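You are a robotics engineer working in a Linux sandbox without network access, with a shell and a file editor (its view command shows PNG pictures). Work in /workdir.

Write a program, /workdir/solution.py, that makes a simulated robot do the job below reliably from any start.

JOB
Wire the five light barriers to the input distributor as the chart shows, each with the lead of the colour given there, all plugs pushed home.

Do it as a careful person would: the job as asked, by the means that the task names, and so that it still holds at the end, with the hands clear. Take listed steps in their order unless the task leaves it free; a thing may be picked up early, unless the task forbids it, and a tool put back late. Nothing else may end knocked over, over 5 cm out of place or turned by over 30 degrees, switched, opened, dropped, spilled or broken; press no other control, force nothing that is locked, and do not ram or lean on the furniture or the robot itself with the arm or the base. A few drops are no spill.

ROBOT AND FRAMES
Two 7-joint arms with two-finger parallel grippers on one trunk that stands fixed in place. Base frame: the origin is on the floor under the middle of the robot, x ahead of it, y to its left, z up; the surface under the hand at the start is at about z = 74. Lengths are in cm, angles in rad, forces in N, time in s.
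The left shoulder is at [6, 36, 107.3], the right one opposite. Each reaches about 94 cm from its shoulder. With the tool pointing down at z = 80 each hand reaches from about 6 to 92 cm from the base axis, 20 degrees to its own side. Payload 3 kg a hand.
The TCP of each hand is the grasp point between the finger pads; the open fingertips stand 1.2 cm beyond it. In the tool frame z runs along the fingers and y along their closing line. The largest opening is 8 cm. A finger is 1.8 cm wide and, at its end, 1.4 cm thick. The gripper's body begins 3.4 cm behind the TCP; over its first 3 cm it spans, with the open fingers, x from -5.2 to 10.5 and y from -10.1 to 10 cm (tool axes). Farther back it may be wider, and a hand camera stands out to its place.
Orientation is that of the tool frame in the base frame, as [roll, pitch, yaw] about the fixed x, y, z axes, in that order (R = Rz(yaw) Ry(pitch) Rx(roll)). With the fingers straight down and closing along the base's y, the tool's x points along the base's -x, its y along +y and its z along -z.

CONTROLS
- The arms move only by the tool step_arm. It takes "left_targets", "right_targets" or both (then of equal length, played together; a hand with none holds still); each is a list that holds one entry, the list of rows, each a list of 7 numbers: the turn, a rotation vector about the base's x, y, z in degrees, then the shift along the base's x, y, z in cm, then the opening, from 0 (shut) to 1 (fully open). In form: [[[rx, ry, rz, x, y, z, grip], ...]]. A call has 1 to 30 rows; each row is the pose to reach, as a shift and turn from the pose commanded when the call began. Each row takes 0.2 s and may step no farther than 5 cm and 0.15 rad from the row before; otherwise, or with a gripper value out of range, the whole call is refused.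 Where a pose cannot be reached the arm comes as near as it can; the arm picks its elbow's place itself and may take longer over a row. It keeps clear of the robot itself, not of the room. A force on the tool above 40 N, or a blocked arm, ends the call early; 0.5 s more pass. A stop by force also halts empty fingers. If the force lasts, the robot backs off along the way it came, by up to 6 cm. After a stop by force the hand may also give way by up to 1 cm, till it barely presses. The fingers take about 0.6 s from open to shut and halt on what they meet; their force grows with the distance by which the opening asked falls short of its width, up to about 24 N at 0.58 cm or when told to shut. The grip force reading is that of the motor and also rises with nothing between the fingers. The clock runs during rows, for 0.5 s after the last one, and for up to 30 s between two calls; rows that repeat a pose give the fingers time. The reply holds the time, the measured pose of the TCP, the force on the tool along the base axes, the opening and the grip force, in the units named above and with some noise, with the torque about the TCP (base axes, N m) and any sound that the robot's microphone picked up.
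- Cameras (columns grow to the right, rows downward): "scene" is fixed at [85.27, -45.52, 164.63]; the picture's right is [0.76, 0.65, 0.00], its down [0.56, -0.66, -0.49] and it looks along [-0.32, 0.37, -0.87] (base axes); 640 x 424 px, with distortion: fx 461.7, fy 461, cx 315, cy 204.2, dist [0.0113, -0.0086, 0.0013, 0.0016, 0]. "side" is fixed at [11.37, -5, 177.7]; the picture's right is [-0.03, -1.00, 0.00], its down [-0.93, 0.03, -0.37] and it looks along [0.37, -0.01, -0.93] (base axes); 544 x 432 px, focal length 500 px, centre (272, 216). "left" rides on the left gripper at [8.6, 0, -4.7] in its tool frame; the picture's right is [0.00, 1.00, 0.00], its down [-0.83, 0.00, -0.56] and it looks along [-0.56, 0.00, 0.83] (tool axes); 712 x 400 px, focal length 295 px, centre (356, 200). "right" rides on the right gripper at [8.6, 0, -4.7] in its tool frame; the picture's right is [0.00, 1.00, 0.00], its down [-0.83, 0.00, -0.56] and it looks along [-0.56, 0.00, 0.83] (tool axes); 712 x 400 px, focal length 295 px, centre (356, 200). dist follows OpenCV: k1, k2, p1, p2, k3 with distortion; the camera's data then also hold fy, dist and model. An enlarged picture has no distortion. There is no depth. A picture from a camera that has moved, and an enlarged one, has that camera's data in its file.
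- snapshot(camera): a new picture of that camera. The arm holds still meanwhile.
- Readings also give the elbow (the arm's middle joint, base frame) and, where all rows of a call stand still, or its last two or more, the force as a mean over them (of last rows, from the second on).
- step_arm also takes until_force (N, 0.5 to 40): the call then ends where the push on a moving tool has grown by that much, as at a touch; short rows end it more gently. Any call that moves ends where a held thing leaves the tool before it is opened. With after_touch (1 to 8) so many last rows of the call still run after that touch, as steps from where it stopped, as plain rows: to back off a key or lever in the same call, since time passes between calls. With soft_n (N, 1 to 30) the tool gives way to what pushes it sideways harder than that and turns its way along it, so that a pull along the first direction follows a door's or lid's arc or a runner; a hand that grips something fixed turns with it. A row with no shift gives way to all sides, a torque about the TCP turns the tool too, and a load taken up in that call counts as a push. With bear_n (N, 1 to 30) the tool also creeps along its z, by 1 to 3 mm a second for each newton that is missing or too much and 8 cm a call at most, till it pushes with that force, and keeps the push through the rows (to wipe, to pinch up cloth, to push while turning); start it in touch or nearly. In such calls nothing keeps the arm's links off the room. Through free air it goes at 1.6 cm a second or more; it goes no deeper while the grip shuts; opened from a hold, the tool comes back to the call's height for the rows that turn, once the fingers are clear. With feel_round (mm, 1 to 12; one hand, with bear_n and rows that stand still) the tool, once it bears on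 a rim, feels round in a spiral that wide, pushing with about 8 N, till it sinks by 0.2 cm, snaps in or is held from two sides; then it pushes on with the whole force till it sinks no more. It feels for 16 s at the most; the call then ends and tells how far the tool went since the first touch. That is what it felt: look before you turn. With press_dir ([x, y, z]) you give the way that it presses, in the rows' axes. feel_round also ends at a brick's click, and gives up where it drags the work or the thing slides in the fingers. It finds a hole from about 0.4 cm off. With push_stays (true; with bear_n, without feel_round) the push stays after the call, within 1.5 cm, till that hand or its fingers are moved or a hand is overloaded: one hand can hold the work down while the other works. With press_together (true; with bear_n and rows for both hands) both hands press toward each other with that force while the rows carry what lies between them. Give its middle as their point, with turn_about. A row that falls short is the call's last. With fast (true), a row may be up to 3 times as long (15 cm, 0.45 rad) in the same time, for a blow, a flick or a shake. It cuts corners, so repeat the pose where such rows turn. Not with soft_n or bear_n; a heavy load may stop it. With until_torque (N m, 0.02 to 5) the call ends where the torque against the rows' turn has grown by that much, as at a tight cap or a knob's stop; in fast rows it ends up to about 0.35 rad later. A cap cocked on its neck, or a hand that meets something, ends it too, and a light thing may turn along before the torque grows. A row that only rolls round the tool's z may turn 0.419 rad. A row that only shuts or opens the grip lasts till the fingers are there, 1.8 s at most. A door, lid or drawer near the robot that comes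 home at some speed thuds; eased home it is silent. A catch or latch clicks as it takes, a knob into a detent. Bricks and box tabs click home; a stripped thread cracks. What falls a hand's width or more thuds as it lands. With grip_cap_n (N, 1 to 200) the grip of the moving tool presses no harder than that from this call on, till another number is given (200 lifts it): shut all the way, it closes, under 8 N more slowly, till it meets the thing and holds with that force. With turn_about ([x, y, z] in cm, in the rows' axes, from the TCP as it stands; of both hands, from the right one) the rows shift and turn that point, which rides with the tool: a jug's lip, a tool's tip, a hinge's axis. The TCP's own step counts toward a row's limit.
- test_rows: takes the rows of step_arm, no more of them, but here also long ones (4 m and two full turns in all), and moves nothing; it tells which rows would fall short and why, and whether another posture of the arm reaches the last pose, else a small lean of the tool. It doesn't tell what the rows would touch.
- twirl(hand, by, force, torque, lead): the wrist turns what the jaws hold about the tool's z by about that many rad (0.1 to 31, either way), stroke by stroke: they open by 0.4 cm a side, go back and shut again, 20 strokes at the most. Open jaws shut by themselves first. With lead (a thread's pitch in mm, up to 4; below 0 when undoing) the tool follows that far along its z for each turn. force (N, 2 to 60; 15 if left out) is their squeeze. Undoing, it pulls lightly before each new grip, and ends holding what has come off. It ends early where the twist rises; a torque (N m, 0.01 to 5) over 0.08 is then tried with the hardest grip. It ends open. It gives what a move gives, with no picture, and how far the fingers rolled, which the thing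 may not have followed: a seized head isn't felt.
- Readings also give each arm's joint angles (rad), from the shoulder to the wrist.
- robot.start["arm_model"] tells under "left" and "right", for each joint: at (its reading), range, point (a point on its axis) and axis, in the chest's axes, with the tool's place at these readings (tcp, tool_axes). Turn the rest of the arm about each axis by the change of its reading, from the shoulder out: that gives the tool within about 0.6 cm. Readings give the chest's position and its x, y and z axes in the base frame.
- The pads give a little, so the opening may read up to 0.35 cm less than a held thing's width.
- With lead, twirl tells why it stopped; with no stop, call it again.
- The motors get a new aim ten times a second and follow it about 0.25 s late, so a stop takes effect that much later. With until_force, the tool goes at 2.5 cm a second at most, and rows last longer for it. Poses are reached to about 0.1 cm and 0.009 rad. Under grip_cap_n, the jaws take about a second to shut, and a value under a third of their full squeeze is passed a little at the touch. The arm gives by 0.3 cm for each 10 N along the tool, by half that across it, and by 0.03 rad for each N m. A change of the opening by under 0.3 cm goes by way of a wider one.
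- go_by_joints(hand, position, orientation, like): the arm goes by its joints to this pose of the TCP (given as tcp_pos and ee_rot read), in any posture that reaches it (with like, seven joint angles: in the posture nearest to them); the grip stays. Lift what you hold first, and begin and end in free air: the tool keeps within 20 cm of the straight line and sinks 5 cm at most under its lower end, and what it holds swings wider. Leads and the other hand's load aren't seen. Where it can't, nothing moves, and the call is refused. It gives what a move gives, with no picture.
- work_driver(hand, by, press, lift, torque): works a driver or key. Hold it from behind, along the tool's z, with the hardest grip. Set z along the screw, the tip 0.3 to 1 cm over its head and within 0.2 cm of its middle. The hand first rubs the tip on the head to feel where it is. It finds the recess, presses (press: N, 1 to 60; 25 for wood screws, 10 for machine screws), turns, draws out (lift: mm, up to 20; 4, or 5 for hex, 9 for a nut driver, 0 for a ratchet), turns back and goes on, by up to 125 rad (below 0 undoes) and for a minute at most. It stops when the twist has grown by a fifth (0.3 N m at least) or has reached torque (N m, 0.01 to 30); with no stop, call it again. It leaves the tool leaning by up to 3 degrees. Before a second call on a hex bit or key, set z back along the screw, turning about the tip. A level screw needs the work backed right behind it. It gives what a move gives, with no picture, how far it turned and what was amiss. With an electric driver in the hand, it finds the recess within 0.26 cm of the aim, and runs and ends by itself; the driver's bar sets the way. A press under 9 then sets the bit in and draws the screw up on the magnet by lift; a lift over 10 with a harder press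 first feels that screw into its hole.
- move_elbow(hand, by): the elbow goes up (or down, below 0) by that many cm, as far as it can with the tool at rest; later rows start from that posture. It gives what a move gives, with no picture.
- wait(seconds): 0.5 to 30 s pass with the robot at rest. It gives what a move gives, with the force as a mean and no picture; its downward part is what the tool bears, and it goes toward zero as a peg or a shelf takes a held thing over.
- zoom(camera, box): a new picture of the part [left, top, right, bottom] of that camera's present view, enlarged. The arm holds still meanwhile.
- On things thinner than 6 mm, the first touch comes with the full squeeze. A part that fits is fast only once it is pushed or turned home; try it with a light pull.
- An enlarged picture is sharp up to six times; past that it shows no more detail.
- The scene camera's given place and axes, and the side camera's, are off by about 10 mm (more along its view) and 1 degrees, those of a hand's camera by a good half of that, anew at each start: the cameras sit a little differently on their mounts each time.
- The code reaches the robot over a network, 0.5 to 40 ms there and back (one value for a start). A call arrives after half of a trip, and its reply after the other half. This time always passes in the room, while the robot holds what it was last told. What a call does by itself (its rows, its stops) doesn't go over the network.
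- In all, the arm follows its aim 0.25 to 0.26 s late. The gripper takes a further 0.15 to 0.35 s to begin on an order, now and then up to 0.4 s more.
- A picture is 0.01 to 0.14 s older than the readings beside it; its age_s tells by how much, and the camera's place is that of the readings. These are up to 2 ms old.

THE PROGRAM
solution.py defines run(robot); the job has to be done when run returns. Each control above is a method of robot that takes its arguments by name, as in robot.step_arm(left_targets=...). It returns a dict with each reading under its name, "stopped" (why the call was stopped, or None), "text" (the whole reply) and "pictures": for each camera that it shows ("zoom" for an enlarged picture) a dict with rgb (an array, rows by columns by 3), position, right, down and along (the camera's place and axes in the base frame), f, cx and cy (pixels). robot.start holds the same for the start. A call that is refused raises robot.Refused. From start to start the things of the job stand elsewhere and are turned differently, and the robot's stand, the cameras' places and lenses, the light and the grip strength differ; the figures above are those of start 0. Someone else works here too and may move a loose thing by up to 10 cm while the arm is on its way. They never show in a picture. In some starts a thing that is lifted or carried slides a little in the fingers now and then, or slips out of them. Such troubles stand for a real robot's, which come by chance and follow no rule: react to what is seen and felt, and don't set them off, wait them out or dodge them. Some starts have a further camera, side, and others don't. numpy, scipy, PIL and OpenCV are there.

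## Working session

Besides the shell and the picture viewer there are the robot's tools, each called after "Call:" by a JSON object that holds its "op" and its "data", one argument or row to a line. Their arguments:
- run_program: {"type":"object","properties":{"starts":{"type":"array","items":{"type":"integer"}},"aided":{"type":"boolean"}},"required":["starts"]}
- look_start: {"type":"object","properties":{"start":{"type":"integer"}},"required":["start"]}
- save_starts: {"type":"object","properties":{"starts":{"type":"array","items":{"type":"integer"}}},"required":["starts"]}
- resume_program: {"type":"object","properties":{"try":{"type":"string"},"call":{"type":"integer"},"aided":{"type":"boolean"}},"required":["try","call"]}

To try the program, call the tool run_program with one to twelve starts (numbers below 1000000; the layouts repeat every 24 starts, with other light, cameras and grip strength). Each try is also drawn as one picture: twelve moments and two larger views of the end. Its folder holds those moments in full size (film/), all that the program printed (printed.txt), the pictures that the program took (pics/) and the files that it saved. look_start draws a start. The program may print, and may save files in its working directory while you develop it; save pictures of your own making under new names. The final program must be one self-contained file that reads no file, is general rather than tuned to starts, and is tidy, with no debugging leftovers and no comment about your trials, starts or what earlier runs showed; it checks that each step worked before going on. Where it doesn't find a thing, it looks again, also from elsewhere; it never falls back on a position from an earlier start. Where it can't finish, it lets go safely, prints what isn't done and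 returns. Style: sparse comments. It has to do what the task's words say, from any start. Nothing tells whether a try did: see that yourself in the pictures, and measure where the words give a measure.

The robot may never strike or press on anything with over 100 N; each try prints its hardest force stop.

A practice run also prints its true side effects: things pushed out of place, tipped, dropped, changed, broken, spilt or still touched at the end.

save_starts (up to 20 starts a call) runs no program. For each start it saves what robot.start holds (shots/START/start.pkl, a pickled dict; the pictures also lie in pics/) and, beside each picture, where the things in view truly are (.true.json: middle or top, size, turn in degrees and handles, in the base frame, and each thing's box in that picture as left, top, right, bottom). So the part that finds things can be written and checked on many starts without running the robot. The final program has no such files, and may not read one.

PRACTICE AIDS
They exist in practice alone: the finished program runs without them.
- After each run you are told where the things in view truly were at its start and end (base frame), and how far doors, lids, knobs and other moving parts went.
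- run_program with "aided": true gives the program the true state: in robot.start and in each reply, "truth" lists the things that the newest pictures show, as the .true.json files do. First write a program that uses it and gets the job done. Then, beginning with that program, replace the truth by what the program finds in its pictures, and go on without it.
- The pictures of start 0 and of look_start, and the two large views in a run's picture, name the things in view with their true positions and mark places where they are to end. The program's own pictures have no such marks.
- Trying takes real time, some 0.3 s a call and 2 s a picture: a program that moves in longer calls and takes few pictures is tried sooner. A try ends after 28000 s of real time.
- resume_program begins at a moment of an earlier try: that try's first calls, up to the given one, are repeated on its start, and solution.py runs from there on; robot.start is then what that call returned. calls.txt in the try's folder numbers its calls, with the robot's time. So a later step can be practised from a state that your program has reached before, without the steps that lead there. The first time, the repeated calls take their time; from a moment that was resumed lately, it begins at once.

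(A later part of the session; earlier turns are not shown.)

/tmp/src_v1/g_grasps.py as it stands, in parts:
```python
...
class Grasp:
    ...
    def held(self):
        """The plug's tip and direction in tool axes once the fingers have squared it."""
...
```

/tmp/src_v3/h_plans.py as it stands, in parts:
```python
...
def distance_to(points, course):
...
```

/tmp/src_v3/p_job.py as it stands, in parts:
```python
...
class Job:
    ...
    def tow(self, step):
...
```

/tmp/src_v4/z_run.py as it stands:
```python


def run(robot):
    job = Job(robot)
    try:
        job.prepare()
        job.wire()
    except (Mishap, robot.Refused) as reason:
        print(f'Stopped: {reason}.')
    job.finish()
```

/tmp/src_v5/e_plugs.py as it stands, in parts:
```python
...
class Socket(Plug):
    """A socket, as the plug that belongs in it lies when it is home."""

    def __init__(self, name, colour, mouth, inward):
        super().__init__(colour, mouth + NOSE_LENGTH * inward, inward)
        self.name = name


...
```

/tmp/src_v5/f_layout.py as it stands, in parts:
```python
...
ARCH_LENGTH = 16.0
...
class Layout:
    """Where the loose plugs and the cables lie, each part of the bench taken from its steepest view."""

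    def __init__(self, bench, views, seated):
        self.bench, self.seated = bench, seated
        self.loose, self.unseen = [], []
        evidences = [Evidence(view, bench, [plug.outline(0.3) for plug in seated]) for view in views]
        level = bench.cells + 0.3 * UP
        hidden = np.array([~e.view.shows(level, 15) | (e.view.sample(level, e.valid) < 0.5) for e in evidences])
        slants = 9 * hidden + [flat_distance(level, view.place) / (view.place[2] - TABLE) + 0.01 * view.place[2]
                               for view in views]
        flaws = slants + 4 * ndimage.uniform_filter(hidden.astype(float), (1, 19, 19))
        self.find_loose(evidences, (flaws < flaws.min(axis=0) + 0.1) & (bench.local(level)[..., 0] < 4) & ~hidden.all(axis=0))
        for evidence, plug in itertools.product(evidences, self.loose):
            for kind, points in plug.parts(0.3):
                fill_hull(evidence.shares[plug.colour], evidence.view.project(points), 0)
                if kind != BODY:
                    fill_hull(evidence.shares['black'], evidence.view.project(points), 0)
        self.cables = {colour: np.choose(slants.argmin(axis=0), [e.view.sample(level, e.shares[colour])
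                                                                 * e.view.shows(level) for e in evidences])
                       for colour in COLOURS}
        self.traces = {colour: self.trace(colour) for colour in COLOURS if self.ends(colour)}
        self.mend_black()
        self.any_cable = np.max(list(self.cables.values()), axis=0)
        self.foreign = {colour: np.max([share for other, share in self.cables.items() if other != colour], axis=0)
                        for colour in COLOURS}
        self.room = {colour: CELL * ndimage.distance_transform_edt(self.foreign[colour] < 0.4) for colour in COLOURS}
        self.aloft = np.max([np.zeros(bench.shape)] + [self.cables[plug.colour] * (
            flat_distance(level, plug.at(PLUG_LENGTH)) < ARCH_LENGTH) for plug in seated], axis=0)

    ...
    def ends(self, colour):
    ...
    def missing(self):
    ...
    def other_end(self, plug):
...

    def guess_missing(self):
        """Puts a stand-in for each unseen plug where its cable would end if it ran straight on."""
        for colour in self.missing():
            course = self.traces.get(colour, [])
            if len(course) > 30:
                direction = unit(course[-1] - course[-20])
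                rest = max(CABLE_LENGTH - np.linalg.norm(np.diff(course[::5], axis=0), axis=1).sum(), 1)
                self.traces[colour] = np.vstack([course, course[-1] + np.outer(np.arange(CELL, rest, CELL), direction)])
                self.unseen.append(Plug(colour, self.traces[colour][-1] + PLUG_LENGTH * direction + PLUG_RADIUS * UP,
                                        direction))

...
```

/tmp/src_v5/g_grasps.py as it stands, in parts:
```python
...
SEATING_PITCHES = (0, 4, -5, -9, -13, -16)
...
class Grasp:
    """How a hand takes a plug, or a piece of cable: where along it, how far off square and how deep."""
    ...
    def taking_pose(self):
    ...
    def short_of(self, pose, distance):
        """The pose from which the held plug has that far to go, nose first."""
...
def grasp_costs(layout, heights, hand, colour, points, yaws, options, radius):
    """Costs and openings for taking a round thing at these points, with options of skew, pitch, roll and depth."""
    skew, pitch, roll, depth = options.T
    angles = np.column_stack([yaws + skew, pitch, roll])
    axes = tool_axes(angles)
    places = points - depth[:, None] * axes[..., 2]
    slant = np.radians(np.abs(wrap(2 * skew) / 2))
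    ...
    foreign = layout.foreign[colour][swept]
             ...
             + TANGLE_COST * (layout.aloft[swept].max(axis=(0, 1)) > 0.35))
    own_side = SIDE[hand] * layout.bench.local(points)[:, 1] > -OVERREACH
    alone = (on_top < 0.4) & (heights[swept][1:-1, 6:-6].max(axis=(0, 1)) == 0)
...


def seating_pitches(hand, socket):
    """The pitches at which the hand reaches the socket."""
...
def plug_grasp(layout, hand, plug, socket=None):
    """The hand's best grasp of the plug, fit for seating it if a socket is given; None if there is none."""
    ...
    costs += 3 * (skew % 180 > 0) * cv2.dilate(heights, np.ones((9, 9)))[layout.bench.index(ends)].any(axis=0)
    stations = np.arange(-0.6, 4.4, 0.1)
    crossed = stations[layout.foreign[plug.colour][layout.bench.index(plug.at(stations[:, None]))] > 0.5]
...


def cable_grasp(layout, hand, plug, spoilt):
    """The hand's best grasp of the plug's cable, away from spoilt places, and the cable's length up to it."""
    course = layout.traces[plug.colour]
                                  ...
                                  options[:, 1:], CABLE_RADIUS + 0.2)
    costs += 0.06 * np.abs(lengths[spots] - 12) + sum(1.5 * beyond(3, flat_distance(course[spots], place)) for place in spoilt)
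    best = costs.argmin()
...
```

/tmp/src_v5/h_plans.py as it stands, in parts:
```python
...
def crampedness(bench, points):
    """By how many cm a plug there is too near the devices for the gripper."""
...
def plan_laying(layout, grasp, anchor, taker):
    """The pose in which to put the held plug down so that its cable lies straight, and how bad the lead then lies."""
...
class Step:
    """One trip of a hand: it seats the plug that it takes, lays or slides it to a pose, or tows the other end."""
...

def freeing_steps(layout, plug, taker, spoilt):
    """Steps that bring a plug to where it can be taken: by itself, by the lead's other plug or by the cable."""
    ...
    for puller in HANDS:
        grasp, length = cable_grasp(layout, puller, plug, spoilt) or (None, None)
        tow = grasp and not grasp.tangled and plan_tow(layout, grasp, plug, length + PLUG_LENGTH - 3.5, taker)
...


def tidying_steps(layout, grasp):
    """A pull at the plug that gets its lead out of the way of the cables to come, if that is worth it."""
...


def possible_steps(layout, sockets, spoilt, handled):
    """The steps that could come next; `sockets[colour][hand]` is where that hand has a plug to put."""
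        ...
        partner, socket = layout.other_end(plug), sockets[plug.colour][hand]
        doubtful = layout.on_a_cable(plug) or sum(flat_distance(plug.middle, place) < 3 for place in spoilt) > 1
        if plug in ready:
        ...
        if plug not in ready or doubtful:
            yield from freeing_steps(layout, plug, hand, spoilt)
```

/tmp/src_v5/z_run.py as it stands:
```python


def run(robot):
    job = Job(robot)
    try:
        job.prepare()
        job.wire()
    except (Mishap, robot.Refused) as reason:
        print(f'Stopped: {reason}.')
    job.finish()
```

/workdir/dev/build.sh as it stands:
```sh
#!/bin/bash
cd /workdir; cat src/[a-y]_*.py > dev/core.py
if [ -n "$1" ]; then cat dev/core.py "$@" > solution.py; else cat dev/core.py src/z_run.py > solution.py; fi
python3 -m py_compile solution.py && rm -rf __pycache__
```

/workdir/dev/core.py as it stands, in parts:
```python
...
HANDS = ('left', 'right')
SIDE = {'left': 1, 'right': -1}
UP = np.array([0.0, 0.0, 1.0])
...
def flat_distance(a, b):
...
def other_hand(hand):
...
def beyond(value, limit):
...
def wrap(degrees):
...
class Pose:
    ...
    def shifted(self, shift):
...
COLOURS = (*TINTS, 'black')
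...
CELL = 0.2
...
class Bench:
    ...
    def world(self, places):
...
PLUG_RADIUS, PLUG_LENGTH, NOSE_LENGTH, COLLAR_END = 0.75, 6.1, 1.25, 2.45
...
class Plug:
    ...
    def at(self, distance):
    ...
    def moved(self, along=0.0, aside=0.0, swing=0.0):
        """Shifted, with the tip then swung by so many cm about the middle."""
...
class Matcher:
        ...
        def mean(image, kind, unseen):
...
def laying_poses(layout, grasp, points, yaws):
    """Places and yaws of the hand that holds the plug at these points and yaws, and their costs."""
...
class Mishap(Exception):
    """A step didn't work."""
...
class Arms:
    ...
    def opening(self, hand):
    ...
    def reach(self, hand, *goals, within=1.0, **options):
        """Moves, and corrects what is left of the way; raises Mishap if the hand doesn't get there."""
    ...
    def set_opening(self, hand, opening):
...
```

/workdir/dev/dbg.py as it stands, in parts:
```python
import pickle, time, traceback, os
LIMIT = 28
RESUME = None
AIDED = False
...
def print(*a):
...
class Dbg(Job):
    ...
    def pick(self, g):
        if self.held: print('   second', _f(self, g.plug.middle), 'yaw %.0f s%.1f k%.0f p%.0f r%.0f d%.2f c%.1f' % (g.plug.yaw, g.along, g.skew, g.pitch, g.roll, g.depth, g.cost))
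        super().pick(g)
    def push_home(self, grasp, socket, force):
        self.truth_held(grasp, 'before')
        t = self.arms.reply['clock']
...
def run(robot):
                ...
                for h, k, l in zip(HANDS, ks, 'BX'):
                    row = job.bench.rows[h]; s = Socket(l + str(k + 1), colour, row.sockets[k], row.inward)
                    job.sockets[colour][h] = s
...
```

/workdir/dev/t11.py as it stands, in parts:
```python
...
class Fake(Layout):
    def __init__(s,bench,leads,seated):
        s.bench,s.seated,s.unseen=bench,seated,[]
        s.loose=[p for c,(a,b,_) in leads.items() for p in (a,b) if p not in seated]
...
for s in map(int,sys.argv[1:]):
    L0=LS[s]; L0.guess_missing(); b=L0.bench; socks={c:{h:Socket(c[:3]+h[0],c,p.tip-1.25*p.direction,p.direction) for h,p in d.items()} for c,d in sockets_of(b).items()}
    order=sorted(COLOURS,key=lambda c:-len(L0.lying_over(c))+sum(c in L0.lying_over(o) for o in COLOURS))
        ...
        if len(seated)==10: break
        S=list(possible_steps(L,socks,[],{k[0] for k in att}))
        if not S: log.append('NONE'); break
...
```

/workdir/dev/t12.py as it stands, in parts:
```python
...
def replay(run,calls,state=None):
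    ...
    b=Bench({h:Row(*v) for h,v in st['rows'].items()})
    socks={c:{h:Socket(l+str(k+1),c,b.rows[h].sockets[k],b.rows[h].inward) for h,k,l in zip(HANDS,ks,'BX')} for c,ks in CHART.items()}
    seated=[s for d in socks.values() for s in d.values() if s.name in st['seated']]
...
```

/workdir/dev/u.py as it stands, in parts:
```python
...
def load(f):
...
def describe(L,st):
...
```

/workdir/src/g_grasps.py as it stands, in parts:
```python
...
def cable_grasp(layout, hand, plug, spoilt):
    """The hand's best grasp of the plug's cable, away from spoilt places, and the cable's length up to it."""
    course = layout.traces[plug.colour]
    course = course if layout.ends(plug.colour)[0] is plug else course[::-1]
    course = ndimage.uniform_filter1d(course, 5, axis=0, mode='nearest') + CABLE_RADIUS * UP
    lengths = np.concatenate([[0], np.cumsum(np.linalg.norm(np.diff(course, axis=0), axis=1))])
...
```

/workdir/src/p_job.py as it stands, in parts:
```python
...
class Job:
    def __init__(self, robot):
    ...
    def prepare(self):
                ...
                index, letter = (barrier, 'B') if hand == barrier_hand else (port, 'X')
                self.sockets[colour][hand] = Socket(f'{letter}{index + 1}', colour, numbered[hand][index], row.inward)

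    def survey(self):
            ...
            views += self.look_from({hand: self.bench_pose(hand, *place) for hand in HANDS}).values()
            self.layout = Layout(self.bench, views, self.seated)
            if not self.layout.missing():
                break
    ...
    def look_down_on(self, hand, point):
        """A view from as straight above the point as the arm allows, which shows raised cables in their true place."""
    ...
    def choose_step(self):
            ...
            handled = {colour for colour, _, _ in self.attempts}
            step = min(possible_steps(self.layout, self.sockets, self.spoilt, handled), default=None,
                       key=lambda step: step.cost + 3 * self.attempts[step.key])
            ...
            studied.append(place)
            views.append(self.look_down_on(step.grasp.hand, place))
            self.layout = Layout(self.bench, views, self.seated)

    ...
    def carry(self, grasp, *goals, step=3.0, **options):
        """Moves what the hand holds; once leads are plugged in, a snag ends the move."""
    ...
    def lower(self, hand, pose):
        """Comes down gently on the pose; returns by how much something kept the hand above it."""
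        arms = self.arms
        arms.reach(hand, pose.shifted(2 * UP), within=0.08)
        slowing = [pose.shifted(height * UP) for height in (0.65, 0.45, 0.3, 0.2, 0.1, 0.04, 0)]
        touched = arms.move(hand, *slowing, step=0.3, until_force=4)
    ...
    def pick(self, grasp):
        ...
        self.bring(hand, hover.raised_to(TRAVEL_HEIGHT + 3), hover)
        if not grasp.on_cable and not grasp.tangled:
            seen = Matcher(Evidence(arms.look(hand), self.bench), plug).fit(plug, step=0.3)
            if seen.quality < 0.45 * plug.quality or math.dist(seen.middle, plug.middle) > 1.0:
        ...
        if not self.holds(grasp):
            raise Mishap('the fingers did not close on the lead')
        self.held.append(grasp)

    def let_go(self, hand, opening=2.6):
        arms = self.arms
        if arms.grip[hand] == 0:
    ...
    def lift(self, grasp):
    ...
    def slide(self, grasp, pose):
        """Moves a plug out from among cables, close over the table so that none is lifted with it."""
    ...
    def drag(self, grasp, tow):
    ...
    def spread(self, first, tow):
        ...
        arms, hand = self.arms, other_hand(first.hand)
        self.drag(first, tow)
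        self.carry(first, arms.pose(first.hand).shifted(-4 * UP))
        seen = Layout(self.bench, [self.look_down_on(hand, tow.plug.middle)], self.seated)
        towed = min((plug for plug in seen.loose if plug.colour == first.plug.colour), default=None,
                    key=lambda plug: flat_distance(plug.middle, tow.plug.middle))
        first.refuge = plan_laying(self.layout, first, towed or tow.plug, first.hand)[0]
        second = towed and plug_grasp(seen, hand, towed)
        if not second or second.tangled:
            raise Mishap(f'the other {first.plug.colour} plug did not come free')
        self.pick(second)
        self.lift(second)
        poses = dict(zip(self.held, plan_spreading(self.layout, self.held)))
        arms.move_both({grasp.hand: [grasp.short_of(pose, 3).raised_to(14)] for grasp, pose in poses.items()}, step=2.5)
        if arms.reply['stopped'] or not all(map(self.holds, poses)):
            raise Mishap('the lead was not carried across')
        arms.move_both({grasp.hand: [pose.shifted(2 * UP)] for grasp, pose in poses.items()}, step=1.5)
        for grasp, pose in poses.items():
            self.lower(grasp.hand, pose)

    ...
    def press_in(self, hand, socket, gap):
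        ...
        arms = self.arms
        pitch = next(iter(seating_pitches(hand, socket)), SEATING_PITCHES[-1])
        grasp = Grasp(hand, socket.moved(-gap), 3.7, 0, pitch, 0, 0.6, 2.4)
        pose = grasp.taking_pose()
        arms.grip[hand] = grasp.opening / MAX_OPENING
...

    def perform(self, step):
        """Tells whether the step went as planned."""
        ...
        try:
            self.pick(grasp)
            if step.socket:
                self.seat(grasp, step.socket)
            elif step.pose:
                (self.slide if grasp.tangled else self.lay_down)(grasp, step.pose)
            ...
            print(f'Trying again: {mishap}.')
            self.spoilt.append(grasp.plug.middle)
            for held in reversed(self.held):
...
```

View /workdir/view/m.png

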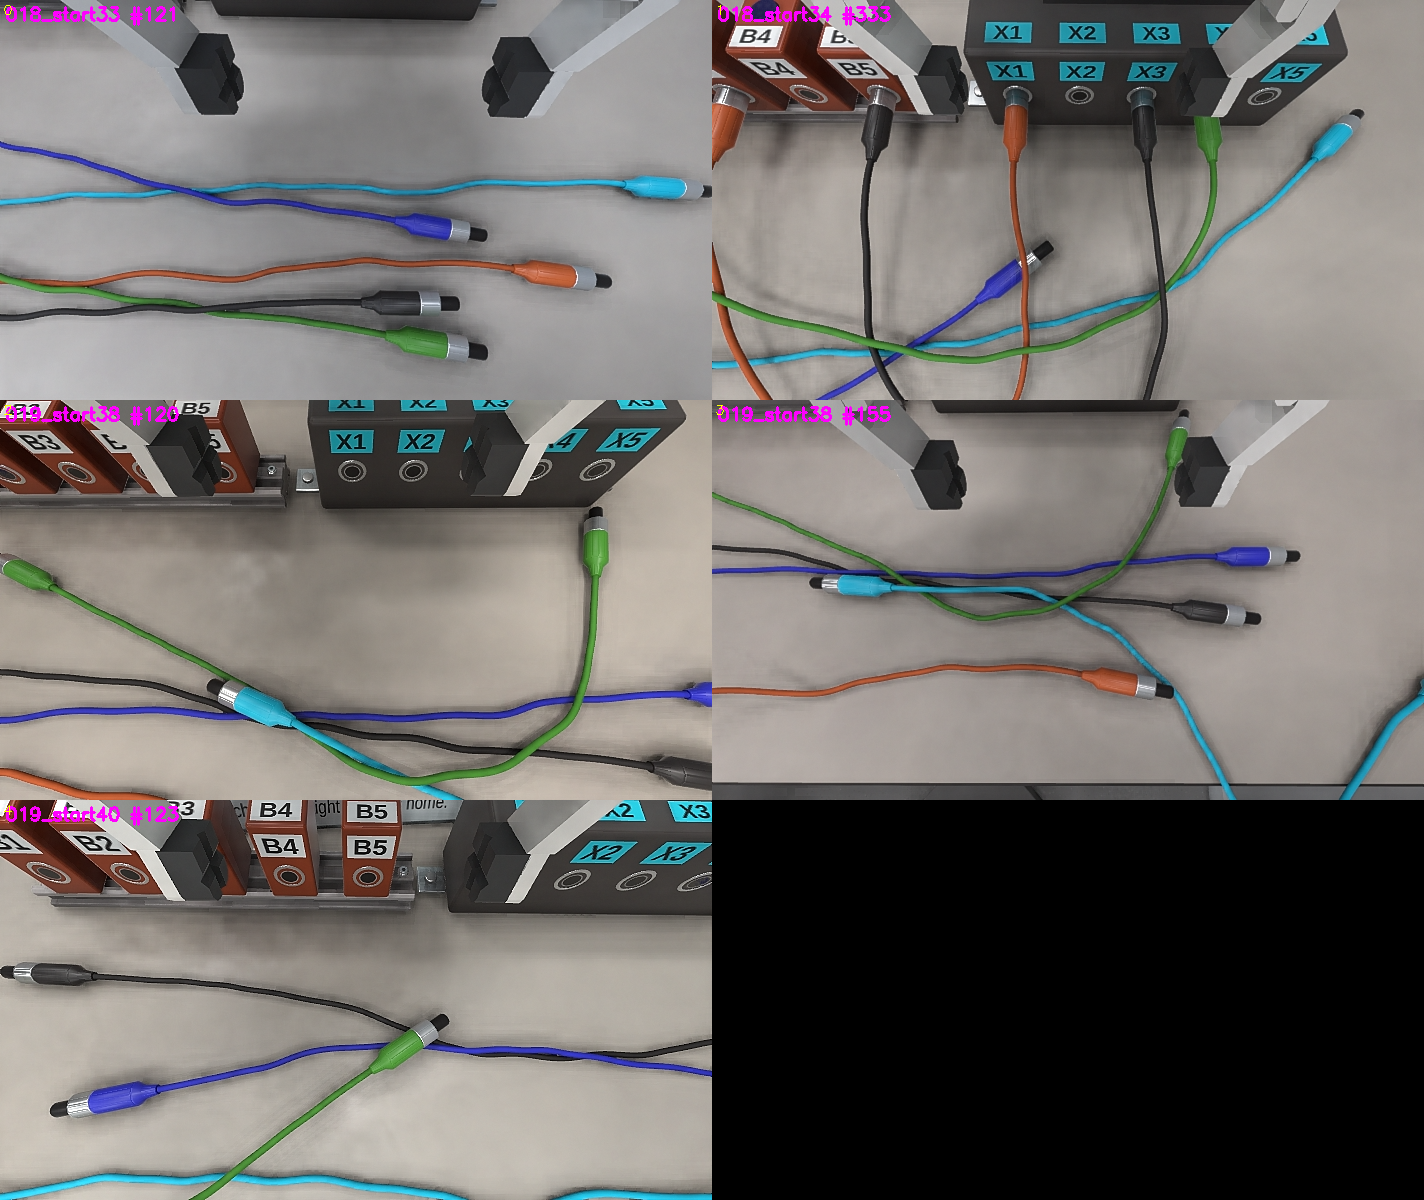

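```bash
cd /workdir; python3 - <<'E'
def sub(p,*pairs):
    s=open(p).read()
    for a,b in pairs:
        assert s.count(a)==1,(p,a,s.count(a))
        s=s.replace(a,b)
    open(p,'w').write(s)
sub('src/f_layout.py',
("""    def __init__(self, bench, views, seated):
        self.bench, self.seated = bench, seated
""","""    def __init__(self, bench, views, seated, spoilt=()):
        self.bench, self.seated, self.spoilt = bench, list(seated), spoilt
"""),
('''    """Where the loose plugs and the cables lie, each part of the bench taken from its steepest view."""''',
 '''    """Where the loose plugs and the cables lie, each part taken from its steepest view; `spoilt` are failed grasps."""'''))
sub('src/g_grasps.py',
("""    own_side = SIDE[hand]""","""    for pose in layout.spoilt:
        unlike = np.hypot(flat_distance(places, pose.place), 0.02 * wrap(2 * (angles[:, 0] - pose.angles[0])))
        costs += 2 * beyond(1, unlike / (1.0 if radius == PLUG_RADIUS else 3.0))
    own_side = SIDE[hand]"""),
("stations = np.arange(-0.6, 4.4, 0.1)","stations = np.arange(0.1, 4.4, 0.1)"),
('''def cable_grasp(layout, hand, plug, spoilt):
    """The hand's best grasp of the plug's cable, away from spoilt places, and the cable's length up to it."""''',
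'''def seated_grasp(hand, plug):
    """The grasp of a plug that stands in a socket."""
    return Grasp(hand, plug, 3.7, 0, next(iter(seating_pitches(hand, plug)), SEATING_PITCHES[-1]), 0, 0.6, 2.4)


def cable_grasp(layout, hand, plug):
    """The hand's best grasp of the plug's cable, and the cable's length up to it."""'''),
("costs += 0.06 * np.abs(lengths[spots] - 12) + sum(1.5 * beyond(3, flat_distance(course[spots], place)) for place in spoilt)",
 "costs += 0.06 * np.abs(lengths[spots] - 12)"))
sub('src/h_plans.py',
("def freeing_steps(layout, plug, taker, spoilt):","def freeing_steps(layout, plug, taker):"),
("cable_grasp(layout, puller, plug, spoilt)","cable_grasp(layout, puller, plug)"),
("def possible_steps(layout, sockets, spoilt, handled):","def possible_steps(layout, sockets, handled):"),
("sum(flat_distance(plug.middle, place) < 3 for place in spoilt) > 1","sum(flat_distance(plug.middle, pose.place) < 3 for pose in layout.spoilt) > 1"),
("""            yield from freeing_steps(layout, plug, hand, spoilt)""","""            yield from freeing_steps(layout, plug, hand)
            yield from unplugging_steps(layout, plug, sockets)"""),
('''def tidying_steps(layout, grasp):''','''def unplugging_steps(layout, plug, sockets):
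    """Steps that, as a last resort, take a plugged-in lead off the plug that it covers."""
    for colour, hand in itertools.product(set(layout.traces) - {plug.colour}, HANDS):
        socket, course = sockets[colour][hand], layout.traces[colour]
        arch = course[flat_distance(course, socket.middle) < ARCH_LENGTH + 6]
        if socket in layout.seated and len(arch) and (gap := distance_to(plug.at(3), arch)) < 3.5:
            grasp = seated_grasp(hand, socket)
            pose, badness = plan_laying(layout, grasp, layout.other_end(socket), hand)
            yield Step(22 + gap + 0.1 * flat_distance(plug.middle, socket.middle) + 0.3 * badness
                       + 16 * (crampedness(layout.bench, plug.middle) <= 1), grasp, pose=pose)


def tidying_steps(layout, grasp):'''))
sub('src/p_job.py',
("""            self.layout = Layout(self.bench, views, self.seated)
            if not self.layout.missing():""","""            self.layout = Layout(self.bench, views, self.seated, self.spoilt)
            if not self.layout.missing():"""),
("""            views.append(self.look_down_on(step.grasp.hand, place))
            self.layout = Layout(self.bench, views, self.seated)""","""            views.append(self.look_down_on(step.grasp.hand, place))
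            self.layout = Layout(self.bench, views, self.seated, self.spoilt)"""),
("possible_steps(self.layout, self.sockets, self.spoilt, handled)","possible_steps(self.layout, self.sockets, handled)"),
("self.spoilt.append(grasp.plug.middle)","self.spoilt.append(grasp.taking_pose())"),
("""        arms.reach(hand, pose.shifted(2 * UP), within=0.08)
""","""        arms.reach(hand, pose.shifted(np.clip(arms.pose(hand).place[2] - pose.place[2], 1, 2) * UP), within=0.08)
"""),
("""        if not grasp.on_cable and not grasp.tangled:
            seen =""","""        if grasp.tangled:
            # The fingers go in shut and part the cables as they open.
            arms.set_opening(hand, 0.1)
            self.lower(hand, grasp.taking_pose().shifted(1.35 * UP))
            arms.set_opening(hand, grasp.opening)
        elif plug.quality:
            seen ="""),
("""            raise Mishap('the fingers did not close on the lead')
        self.held.append(grasp)
""","""            raise Mishap('the fingers did not close on the lead')
        if arms.opening(hand) > 1.47 and not grasp.tangled:
            raise Mishap('the fingers caught more than the plug')
        self.held.append(grasp)
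"""),
("""        self.drag(first, tow)
        self.carry(first, arms.pose(first.hand).shifted(-4 * UP))
        seen = Layout(self.bench, [self.look_down_on(hand, tow.plug.middle)], self.seated)
        towed = min((plug for plug in seen.loose if plug.colour == first.plug.colour), default=None,
                    key=lambda plug: flat_distance(plug.middle, tow.plug.middle))
        first.refuge = plan_laying(self.layout, first, towed or tow.plug, first.hand)[0]
        second = towed and plug_grasp(seen, hand, towed)
        if not second or second.tangled:
            raise Mishap(f'the other {first.plug.colour} plug did not come free')
        self.pick(second)
        self.lift(second)
""","""        self.drag(first, tow)
        taut, expected = arms.pose(first.hand), tow.plug
        for higher in (0, 3):
            self.carry(first, taut.shifted(higher * UP), taut.shifted((higher - 4) * UP), step=1.5)
            seen = Layout(self.bench, [self.look_down_on(hand, expected.middle)], self.seated)
            towed = min((plug for plug in seen.loose if plug.colour == first.plug.colour), default=None,
                        key=lambda plug: flat_distance(plug.middle, expected.middle))
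            second, expected = towed and plug_grasp(seen, hand, towed), towed or expected
            if second and not second.tangled:
                break
        first.refuge = plan_laying(self.layout, first, expected, first.hand)[0]
        if not second:
            raise Mishap(f'the other {first.plug.colour} plug did not come free')
        self.pick(second)
        if second.tangled:
            self.slide(second, second.short_of(arms.pose(hand), 4))
        self.lift(second)
"""),
("""        pitch = next(iter(seating_pitches(hand, socket)), SEATING_PITCHES[-1])
        grasp = Grasp(hand, socket.moved(-gap), 3.7, 0, pitch, 0, 0.6, 2.4)
""","""        grasp = seated_grasp(hand, socket.moved(-gap))
"""),
("""    def perform(self, step):""","""    def unplug(self, grasp, refuge):
        grasp.refuge = refuge
        self.seated.remove(grasp.plug)
        self.attempts[grasp.plug.colour, grasp.hand, 'seat'] += 3
        self.arms.reach(grasp.hand, grasp.short_of(self.arms.pose(grasp.hand), 3), step=0.4)

    def perform(self, step):"""),
("""            self.pick(grasp)
            if step.socket:""","""            self.pick(grasp)
            if grasp.plug in self.seated:
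                self.unplug(grasp, step.pose)
            if step.socket:"""))
sub('dev/dbg.py',("""        super().pick(g)
""","""        super().pick(g)
        if not g.on_cable and not 1.28 < self.arms.opening(g.hand) < 1.43: print('   picked w', self.arms.opening(g.hand))
"""),("LIMIT = 28","LIMIT = 30"))
sub('dev/t11.py',("s.bench,s.seated,s.unseen=bench,seated,[]","s.bench,s.seated,s.unseen,s.spoilt=bench,seated,[],[]"),("possible_steps(L,socks,[],","possible_steps(L,socks,"))
E
dev/build.sh dev/dbg.py; ls runs/019_start41/state*; cat > dev/t21.py <<'E'
from t12 import *
run=sys.argv[1]; L,socks,V=replay(run,list(map(int,sys.argv[2:]))); L.guess_missing()
for st in sorted(possible_steps(L,socks,set(COLOURS)),key=lambda s:s.cost): print(describe(L,st))
E
cd dev; python3 t21.py 019_start41 296 297 300; python3 t21.py 019_start41 226 227
```

```text
runs/019_start41/state033.pkl
runs/019_start41/state057.pkl
runs/019_start41/state078.pkl
runs/019_start41/state102.pkl
runs/019_start41/state127.pkl
runs/019_start41/state150.pkl
runs/019_start41/state176.pkl
runs/019_start41/state201.pkl
runs/019_start41/state224.pkl
runs/019_start41/state246.pkl
runs/019_start41/state270.pkl
runs/019_start41/state294.pkl
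runs/019_start41/state309.pkl
runs/019_start41/state312.pkl
runs/019_start41/state325.pkl
runs/019_start41/state328.pkl
runs/019_start41/state341.pkl
runs/019_start41/state344.pkl
runs/019_start41/state357.pkl
runs/019_start41/state360.pkl
runs/019_start41/state374.pkl
runs/019_start41/state377.pkl
runs/019_start41/state393.pkl
runs/019_start41/state396.pkl
runs/019_start41/state409.pkl
runs/019_start41/state412.pkl
runs/019_start41/state426.pkl
runs/019_start41/state429.pkl
runs/019_start41/state442.pkl
runs/019_start41/state445.pkl
runs/019_start41/state458.pkl
runs/019_start41/state461.pkl
runs/019_start41/state476.pkl
runs/019_start41/state479.pkl
runs/019_start41/state494.pkl
runs/019_start41/state497.pkl
runs/019_start41/state511.pkl
runs/019_start41/state514.pkl
runs/019_start41/state530.pkl
runs/019_start41/state533.pkl
runs/019_start41/state548.pkl
runs/019_start41/state551.pkl
runs/019_start41/state566.pkl
runs/019_start41/state569.pkl
runs/019_start41/state584.pkl
runs/019_start41/state587.pkl
13.3 green/left/lay (-10 7 1) s3.5 k180 p0 r0 d0.96 c22.6 to (-12 7 2) -30
25.6 red/left/lay (-2 9 4) s3.7 k0 p0 r0 d0.60 c0.0 to (-21 14 1) 100
25.7 black/left/lay (-2 4 4) s3.7 k0 p0 r0 d0.60 c0.0 to (-18 23 1) 95
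27.0 black/right/lay (-2 -14 4) s3.7 k0 p0 r0 d0.60 c0.0 to (-5 -32 1) -75
13.3 black/right/seat (-16 -34 1) s3.7 k0 p0 r0 d0.68 c0.0
14.6 yellow/right/seat (-17 -21 1) s3.7 k0 p0 r0 d0.96 c1.4
15.6 yellow/left/seat (-12 32 1) s3.7 k0 p0 r0 d0.68 c0.0
17.4 green/left/lay (-9 6 1) s3.5 k-160 p0 r0 d0.96 c22.8 to (-18 9 2) -27
25.4 red/left/lay (-2 9 4) s3.7 k0 p0 r0 d0.60 c0.0 to (-21 14 1) 100
26.1 blue/right/lay (-2 -5 4) s3.7 k0 p0 r0 d0.60 c0.0 to (-23 -22 1) -103
26.7 blue/left/lay (-2 14 4) s3.7 k0 p0 r0 d0.60 c0.0 to (-17 32 1) 93
27.4 black/left/lay (-2 4 4) s3.7 k0 p0 r0 d0.60 c0.0 to (-16 25 1) 90
```

```bash
cd /workdir; cat > dev/ed.py <<'E'
def sub(p,*pairs):
    s=open('/workdir/'+p).read()
    for a,b in pairs:
        assert s.count(a)==1,(p,a,s.count(a))
        s=s.replace(a,b)
    open('/workdir/'+p,'w').write(s)
E
cat > dev/resume.py <<'E'
# usage: resume.py run call  (or none) -> sets RESUME in dbg.py and builds
import sys,re,pickle,os
s=open('/workdir/dev/dbg.py').read(); v='None'
if len(sys.argv)>2:
    st=pickle.load(open('/workdir/runs/%s/state%03d.pkl'%(sys.argv[1],int(sys.argv[2])),'rb'))
    v=repr(dict(rows={h:([float(x) for x in r[0]],float(r[1]),float(r[2])) for h,r in st['rows'].items()},mounts={h:m.tolist() for h,m in st['mounts'].items()},seated=st['seated'],calls=st['calls']))
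s=re.sub(r'^RESUME = .*$',lambda m:'RESUME = '+v,s,flags=re.M); open('/workdir/dev/dbg.py','w').write(s)
os.system('cd /workdir; dev/build.sh dev/dbg.py')
E
cd dev; python3 - <<'E'
from ed import sub
sub('src/f_layout.py',("""    def guess_missing(self):""","""    def course_from(self, plug):
        return self.traces[plug.colour][::1 if self.ends(plug.colour)[0] is plug else -1]

    def guess_missing(self):"""))
sub('src/g_grasps.py',("""    course = layout.traces[plug.colour]
    course = course if layout.ends(plug.colour)[0] is plug else course[::-1]
    course = ndimage.uniform_filter1d(course, 5,""","""    course = ndimage.uniform_filter1d(layout.course_from(plug), 5,"""))
sub('src/h_plans.py',("""    for colour, hand in itertools.product(set(layout.traces) - {plug.colour}, HANDS):
        socket, course = sockets[colour][hand], layout.traces[colour]
        arch = course[flat_distance(course, socket.middle) < ARCH_LENGTH + 6]
        if socket in layout.seated and len(arch) and (gap := distance_to(plug.at(3), arch)) < 3.5:
            grasp = seated_grasp(hand, socket)
""","""    for socket in layout.seated:
        gap = distance_to(plug.at(3), layout.course_from(socket)[:int(ARCH_LENGTH / CELL)])
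        if gap < 3.5 and socket.colour != plug.colour:
            grasp = seated_grasp(socket.hand, socket)
"""),("layout.other_end(socket), hand)","layout.other_end(socket), socket.hand)"),
("def unplugging_steps(layout, plug, sockets):","def unplugging_steps(layout, plug):"),("unplugging_steps(layout, plug, sockets)","unplugging_steps(layout, plug)"),
("Step(22 + gap + 0.1 * flat_distance(plug.middle, socket.middle) + 0.3 * badness\n                       + 16 * (crampedness(layout.bench, plug.middle) <= 1), grasp, pose=pose)",
 "Step(20 + gap + 0.3 * badness + 16 * (crampedness(layout.bench, plug.middle) <= 1), grasp, pose=pose)"))
sub('src/e_plugs.py',("""    def __init__(self, name, colour, mouth, inward):""","""    def __init__(self, name, hand, colour, mouth, inward):"""),("        self.name = name\n","        self.name, self.hand = name, hand\n"))
sub('src/p_job.py',("Socket(f'{letter}{index + 1}', colour, numbered[hand][index], row.inward)","Socket(f'{letter}{index + 1}', hand, colour, numbered[hand][index],\n                                                    row.inward)"))
sub('dev/dbg.py',("Socket(l + str(k + 1), colour,","Socket(l + str(k + 1), h, colour,"))
sub('dev/t12.py',("Socket(l+str(k+1),c,","Socket(l+str(k+1),h,c,"))
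sub('dev/t11.py',("Socket(c[:3]+h[0],c,","Socket(c[:3]+h[0],h,c,"))
E
grep -n "class Row" -A12 ../src/b_sockets.py; python3 resume.py 019_start41 294;  python3 t21.py 019_start41 296 297 300
```

```text
4:class Row:
5-    """Five sockets side by side, listed from the robot's left to its right."""
6-
7-    def __init__(self, centre, yaw, pitch):
8-        self.centre, self.yaw, self.pitch = np.array(centre, float), float(yaw), float(pitch)
9-        self.inward = heading(yaw)
10-        self.leftward = heading(yaw + 90)
11-        self.sockets = self.centre + np.outer(np.arange(2, -3, -1), self.leftward) * pitch
12-
13-
14-def ring_candidates(view):
15-    """Likely socket rings as rows of x, y, match and blueness of the housing."""
16-    step, level = 0.1, TABLE + SOCKET_HEIGHT
13.3 green/left/lay (-10 7 1) s3.5 k180 p0 r0 d0.96 c22.6 to (-12 7 2) -30
22.8 red/left/lay (-2 9 4) s3.7 k0 p0 r0 d0.60 c0.0 to (-21 14 1) 100
22.8 black/left/lay (-2 4 4) s3.7 k0 p0 r0 d0.60 c0.0 to (-18 23 1) 95
```

Call:
{"op": "resume_program", "data": {
  "try": "runs/019_start41",
  "call": 294
}}

```text
start 41: the program ran to its end; ended at 883 s after 136 calls; force stops 0; side effects: none; picture: runs/020_start41/film.png
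truly, at the start (base frame, cm): yellow lead middle [59.6, 5.6, 74.4]; yellow plug middle [62.3, 33.1, 74.7], turned -6.0 degrees; yellow plug middle [57.0, -21.8, 74.7], turned -178.0 degrees; green lead middle [64.9, 5.1, 74.5]; green plug middle [67.6, 31.9, 74.7], turned 0.0 degrees; green plug middle [52.5, -18.8, 74.7], turned 142.0 degrees; blue lead middle [51.0, 11.0, 74.3]; blue plug middle [52.2, 38.6, 74.7], turned -3.0 degrees; blue plug middle [49.5, -16.6, 74.7], turned 177.0 degrees; red lead middle [65.9, -5.9, 74.3]; red plug middle [62.9, 21.6, 74.7], turned 6.0 degrees; red plug middle [68.6, -33.4, 74.7], turned -177.0 degrees; black lead middle [59.5, -8.1, 74.4]; black plug middle [56.3, 19.3, 74.7], turned 0.0 degrees; black plug middle [60.8, -35.6, 74.7], turned 180.0 degrees
truly, at the end (base frame, cm): yellow lead middle [61.4, 6.7, 76.1]; yellow plug middle [73.6, 24.0, 78.2], turned -92.0 degrees; yellow plug middle [73.6, -9.2, 78.2], turned -102.0 degrees; green lead middle [62.7, -0.1, 75.9]; green plug middle [73.6, 19.0, 78.2], turned -90.0 degrees; green plug middle [73.6, -17.6, 78.2], turned -89.0 degrees; blue lead middle [60.6, 0.3, 75.9]; blue plug middle [73.7, 14.0, 78.2], turned -88.0 degrees; blue plug middle [73.6, -5.0, 78.2], turned -87.0 degrees; red lead middle [61.0, -6.4, 75.7]; red plug middle [73.6, 9.0, 78.2], turned -92.0 degrees; red plug middle [73.6, -21.8, 78.2], turned -91.0 degrees; black lead middle [61.0, -5.9, 75.7]; black plug middle [73.7, 4.0, 78.2], turned -90.0 degrees; black plug middle [73.6, -13.4, 78.2], turned -90.0 degrees
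 | seats 5 pushes 5 leant 0
All ten plugs are home.
```

```bash
cd /workdir; cut -c1-230 runs/020_start41/log.txt; python3 dev/t13.py 020_start41 >/dev/null
```

```text
SURVEY #297 t=627 gre(-21,26,88|0.78) 
   close #300 (-20.6 26.3 0.8) from (-20.3 26.3 19.9)
STEP 10.9 green/left/seat B2 (-20.6 26.3 0.8) s3.7 k0 p0 r0 d0.68 c0.0
   push #315 True sank 1.11 off [0.05 0.03 0.16] w 1.4 pitch 0.0
GAPS #326 B2 -0.05 B3 -0.01 B4 -0.03 X4 0.11 X1 0.11 X5 0.11 | least q 0.62
SURVEY #329 t=680 bla(-14,-35,-91|0.77) bla(-19,18,92|0.75) yel(-17,-21,-89|0.81) yel(-12,32,83|0.79) 
   close #332 (-19.2 18.2 0.8) from (-19.0 18.1 20.0)
STEP 16.1 black/left/seat B5 (-19.2 18.1 0.8) s3.7 k0 p0 r0 d0.68 c0.1
   push #348 True sank 1.18 off [ 0.1  -0.02  0.07] w 1.4 pitch 0.0
SURVEY #353 t=728 bla(-15,-33,-92|0.75) yel(-17,-21,-89|0.82) yel(-12,32,83|0.79) 
   close #356 (-14.9 -33.1 0.8) from (-14.9 -33.0 20.3)
STEP 11.8 black/right/seat X3 (-14.8 -33.3 0.8) s3.7 k0 p0 r0 d0.68 c0.0
   push #374 True sank 1.18 off [-0.4  -0.1   0.14] w 1.38 pitch 0.0
SURVEY #379 t=785 yel(-17,-21,-89|0.81) yel(-13,32,83|0.80) 
   close #382 (-17.4 -21.1 0.8) from (-17.4 -21.0 20.4)
STEP 12.7 yellow/right/seat X2 (-17.3 -21.1 0.8) s3.7 k0 p0 r0 d0.68 c0.0
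   picked w 1.43
   push #400 True sank 1.15 off [-0.31 -0.05  0.14] w 1.43 pitch 0.0
SURVEY #405 t=834 yel(-13,29,80|0.78) 
   close #408 (-13.0 29.2 0.8) from (-12.7 29.3 20.1)
STEP 12.1 yellow/left/seat B1 (-12.9 29.2 0.8) s3.7 k0 p0 r0 d0.68 c0.0
   push #424 True sank 1.13 off [0.23 0.02 0.12] w 1.38 pitch 0.0
GAPS #429 B1 -0.01 B2 -0.05 B3 -0.01 B4 -0.01 B5 -0.01 X2 0.09 X4 0.05 X1 0.07 X5 0.03 X3 0.07 | least q 0.58
All ten plugs are home.
Traceback (most recent call last):
  File "/workdir/dev/t13.py", line 18, in <module>
    L,socks,V=replay(run,calls); b=L.bench; s=[]
              ~~~~~~^^^^^^^^^^^
  File "/workdir/dev/t12.py", line 13, in replay
    f=pic_for_call('/workdir/runs/'+run,n)[0]; p=load(f); h='left' if 'left' in f.split('/')[-1] else 'right'
      ~~~~~~~~~~~~^^^^^^^^^^^^^^^^^^^^^^^^
  File "/workdir/dev/pics.py", line 8, in pic_for_call
    assert len(files)==len(shots),(len(files),len(shots))
           ^^^^^^^^^^^^^^^^^^^^^^
AssertionError: (28, 91)
```

```bash
cd /workdir; python3 dev/resume.py; cat > dev/bury.py <<'E'


_Dbg = Dbg
_steps = possible_steps
SCENES = [('left', -10, 7, 150), ('left', -8, 13, 80), ('right', -9, -9, -70), ('left', -14, 11, 100), ('right', -12, -16, -130)]
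class Dbg(_Dbg):
    buried = False
    def choose_step(self):
        global possible_steps
        k = int(round(self.bench.origin[0] / 5 + 2 * self.bench.origin[1] / 5)) % len(SCENES)
        hand, a, b, yaw = SCENES[k]
        job = self
        def steps(layout, sockets, handled):
            S = list(_steps(layout, sockets, handled))
            if len(job.seated) >= 9: job.free = True
            if getattr(job, 'free', False): return S
            if job.buried: return [s for s in S if s.grasp.plug.colour != 'green' and s.grasp.plug not in layout.seated]
            if sockets['green'][other_hand(hand)] in job.seated:
                plug = layout.other_end(sockets['green'][other_hand(hand)]); g = plug_grasp(layout, hand, plug)
                pl, yw, _ = laying_poses(layout, g, job.bench.world([[a, b, 0.75]]), np.array([yaw], float))
                g.pitch = g.pitch; job.burying = True
                return [Step(0, g, pose=Pose(pl[0], yw[0], g.pitch, g.roll))]
            keep = [s for s in S if not s.socket or s.socket is sockets['green'][other_hand(hand)]]
            return keep or S
        possible_steps = steps
        st = super().choose_step()
        if getattr(self, 'burying', False) and not self.buried: self.buried = True; print('BURY', SCENES[k])
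        return st
E
dev/build.sh dev/dbg.py dev/bury.py; python3 - <<'E'
import pickle,glob,numpy as np
for r in sorted(glob.glob('/workdir/runs/01[89]_*')):
    st=pickle.load(open(sorted(glob.glob(r+'/state*.pkl'))[0],'rb')); o=np.mean([v[0] for v in st['rows'].values()],axis=0)
    print(r[-7:],o.round(1),int(round(o[0]/5+2*o[1]/5))%5)
E
```

```text
start31 [75.   0.3 78.1] 0
start33 [70.  -9.7 78.1] 0
start34 [75.   0.2 78.1] 0
start35 [75.  -4.7 78.2] 3
start36 [80.  -4.7 78.1] 4
start37 [65.   0.4 78.1] 3
start38 [70.  -9.7 78.1] 0
start39 [79.9 -9.7 78.1] 2
start37 [65.   0.3 78.1] 3
start38 [70.  -9.7 78.1] 0
start40 [75.  -4.7 78.1] 3
start41 [75.1  0.3 78.1] 0
start42 [75.   0.3 78.1] 0
start43 [80.  -4.8 78.1] 4
start44 [75.   0.3 78.1] 0
start45 [70.   0.3 78.2] 4
start46 [75.   0.3 78.1] 0
start47 [75.   0.3 78.1] 0
```

```bash
cd /workdir; sed -i 's|k = int(round(self.bench.origin\[0\] / 5 + 2 \* self.bench.origin\[1\] / 5)) % len(SCENES)|k = {(15, 0): 0, (15, -1): 1, (16, -2): 2, (16, -1): 3, (14, 0): 4}[tuple(int(round(v / 5)) for v in self.bench.origin[:2])]|' dev/bury.py; dev/build.sh dev/dbg.py dev/bury.py; python3 -c "import ast;ast.parse(open('/workdir/solution.py').read())"
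```

```text
(no output)
```

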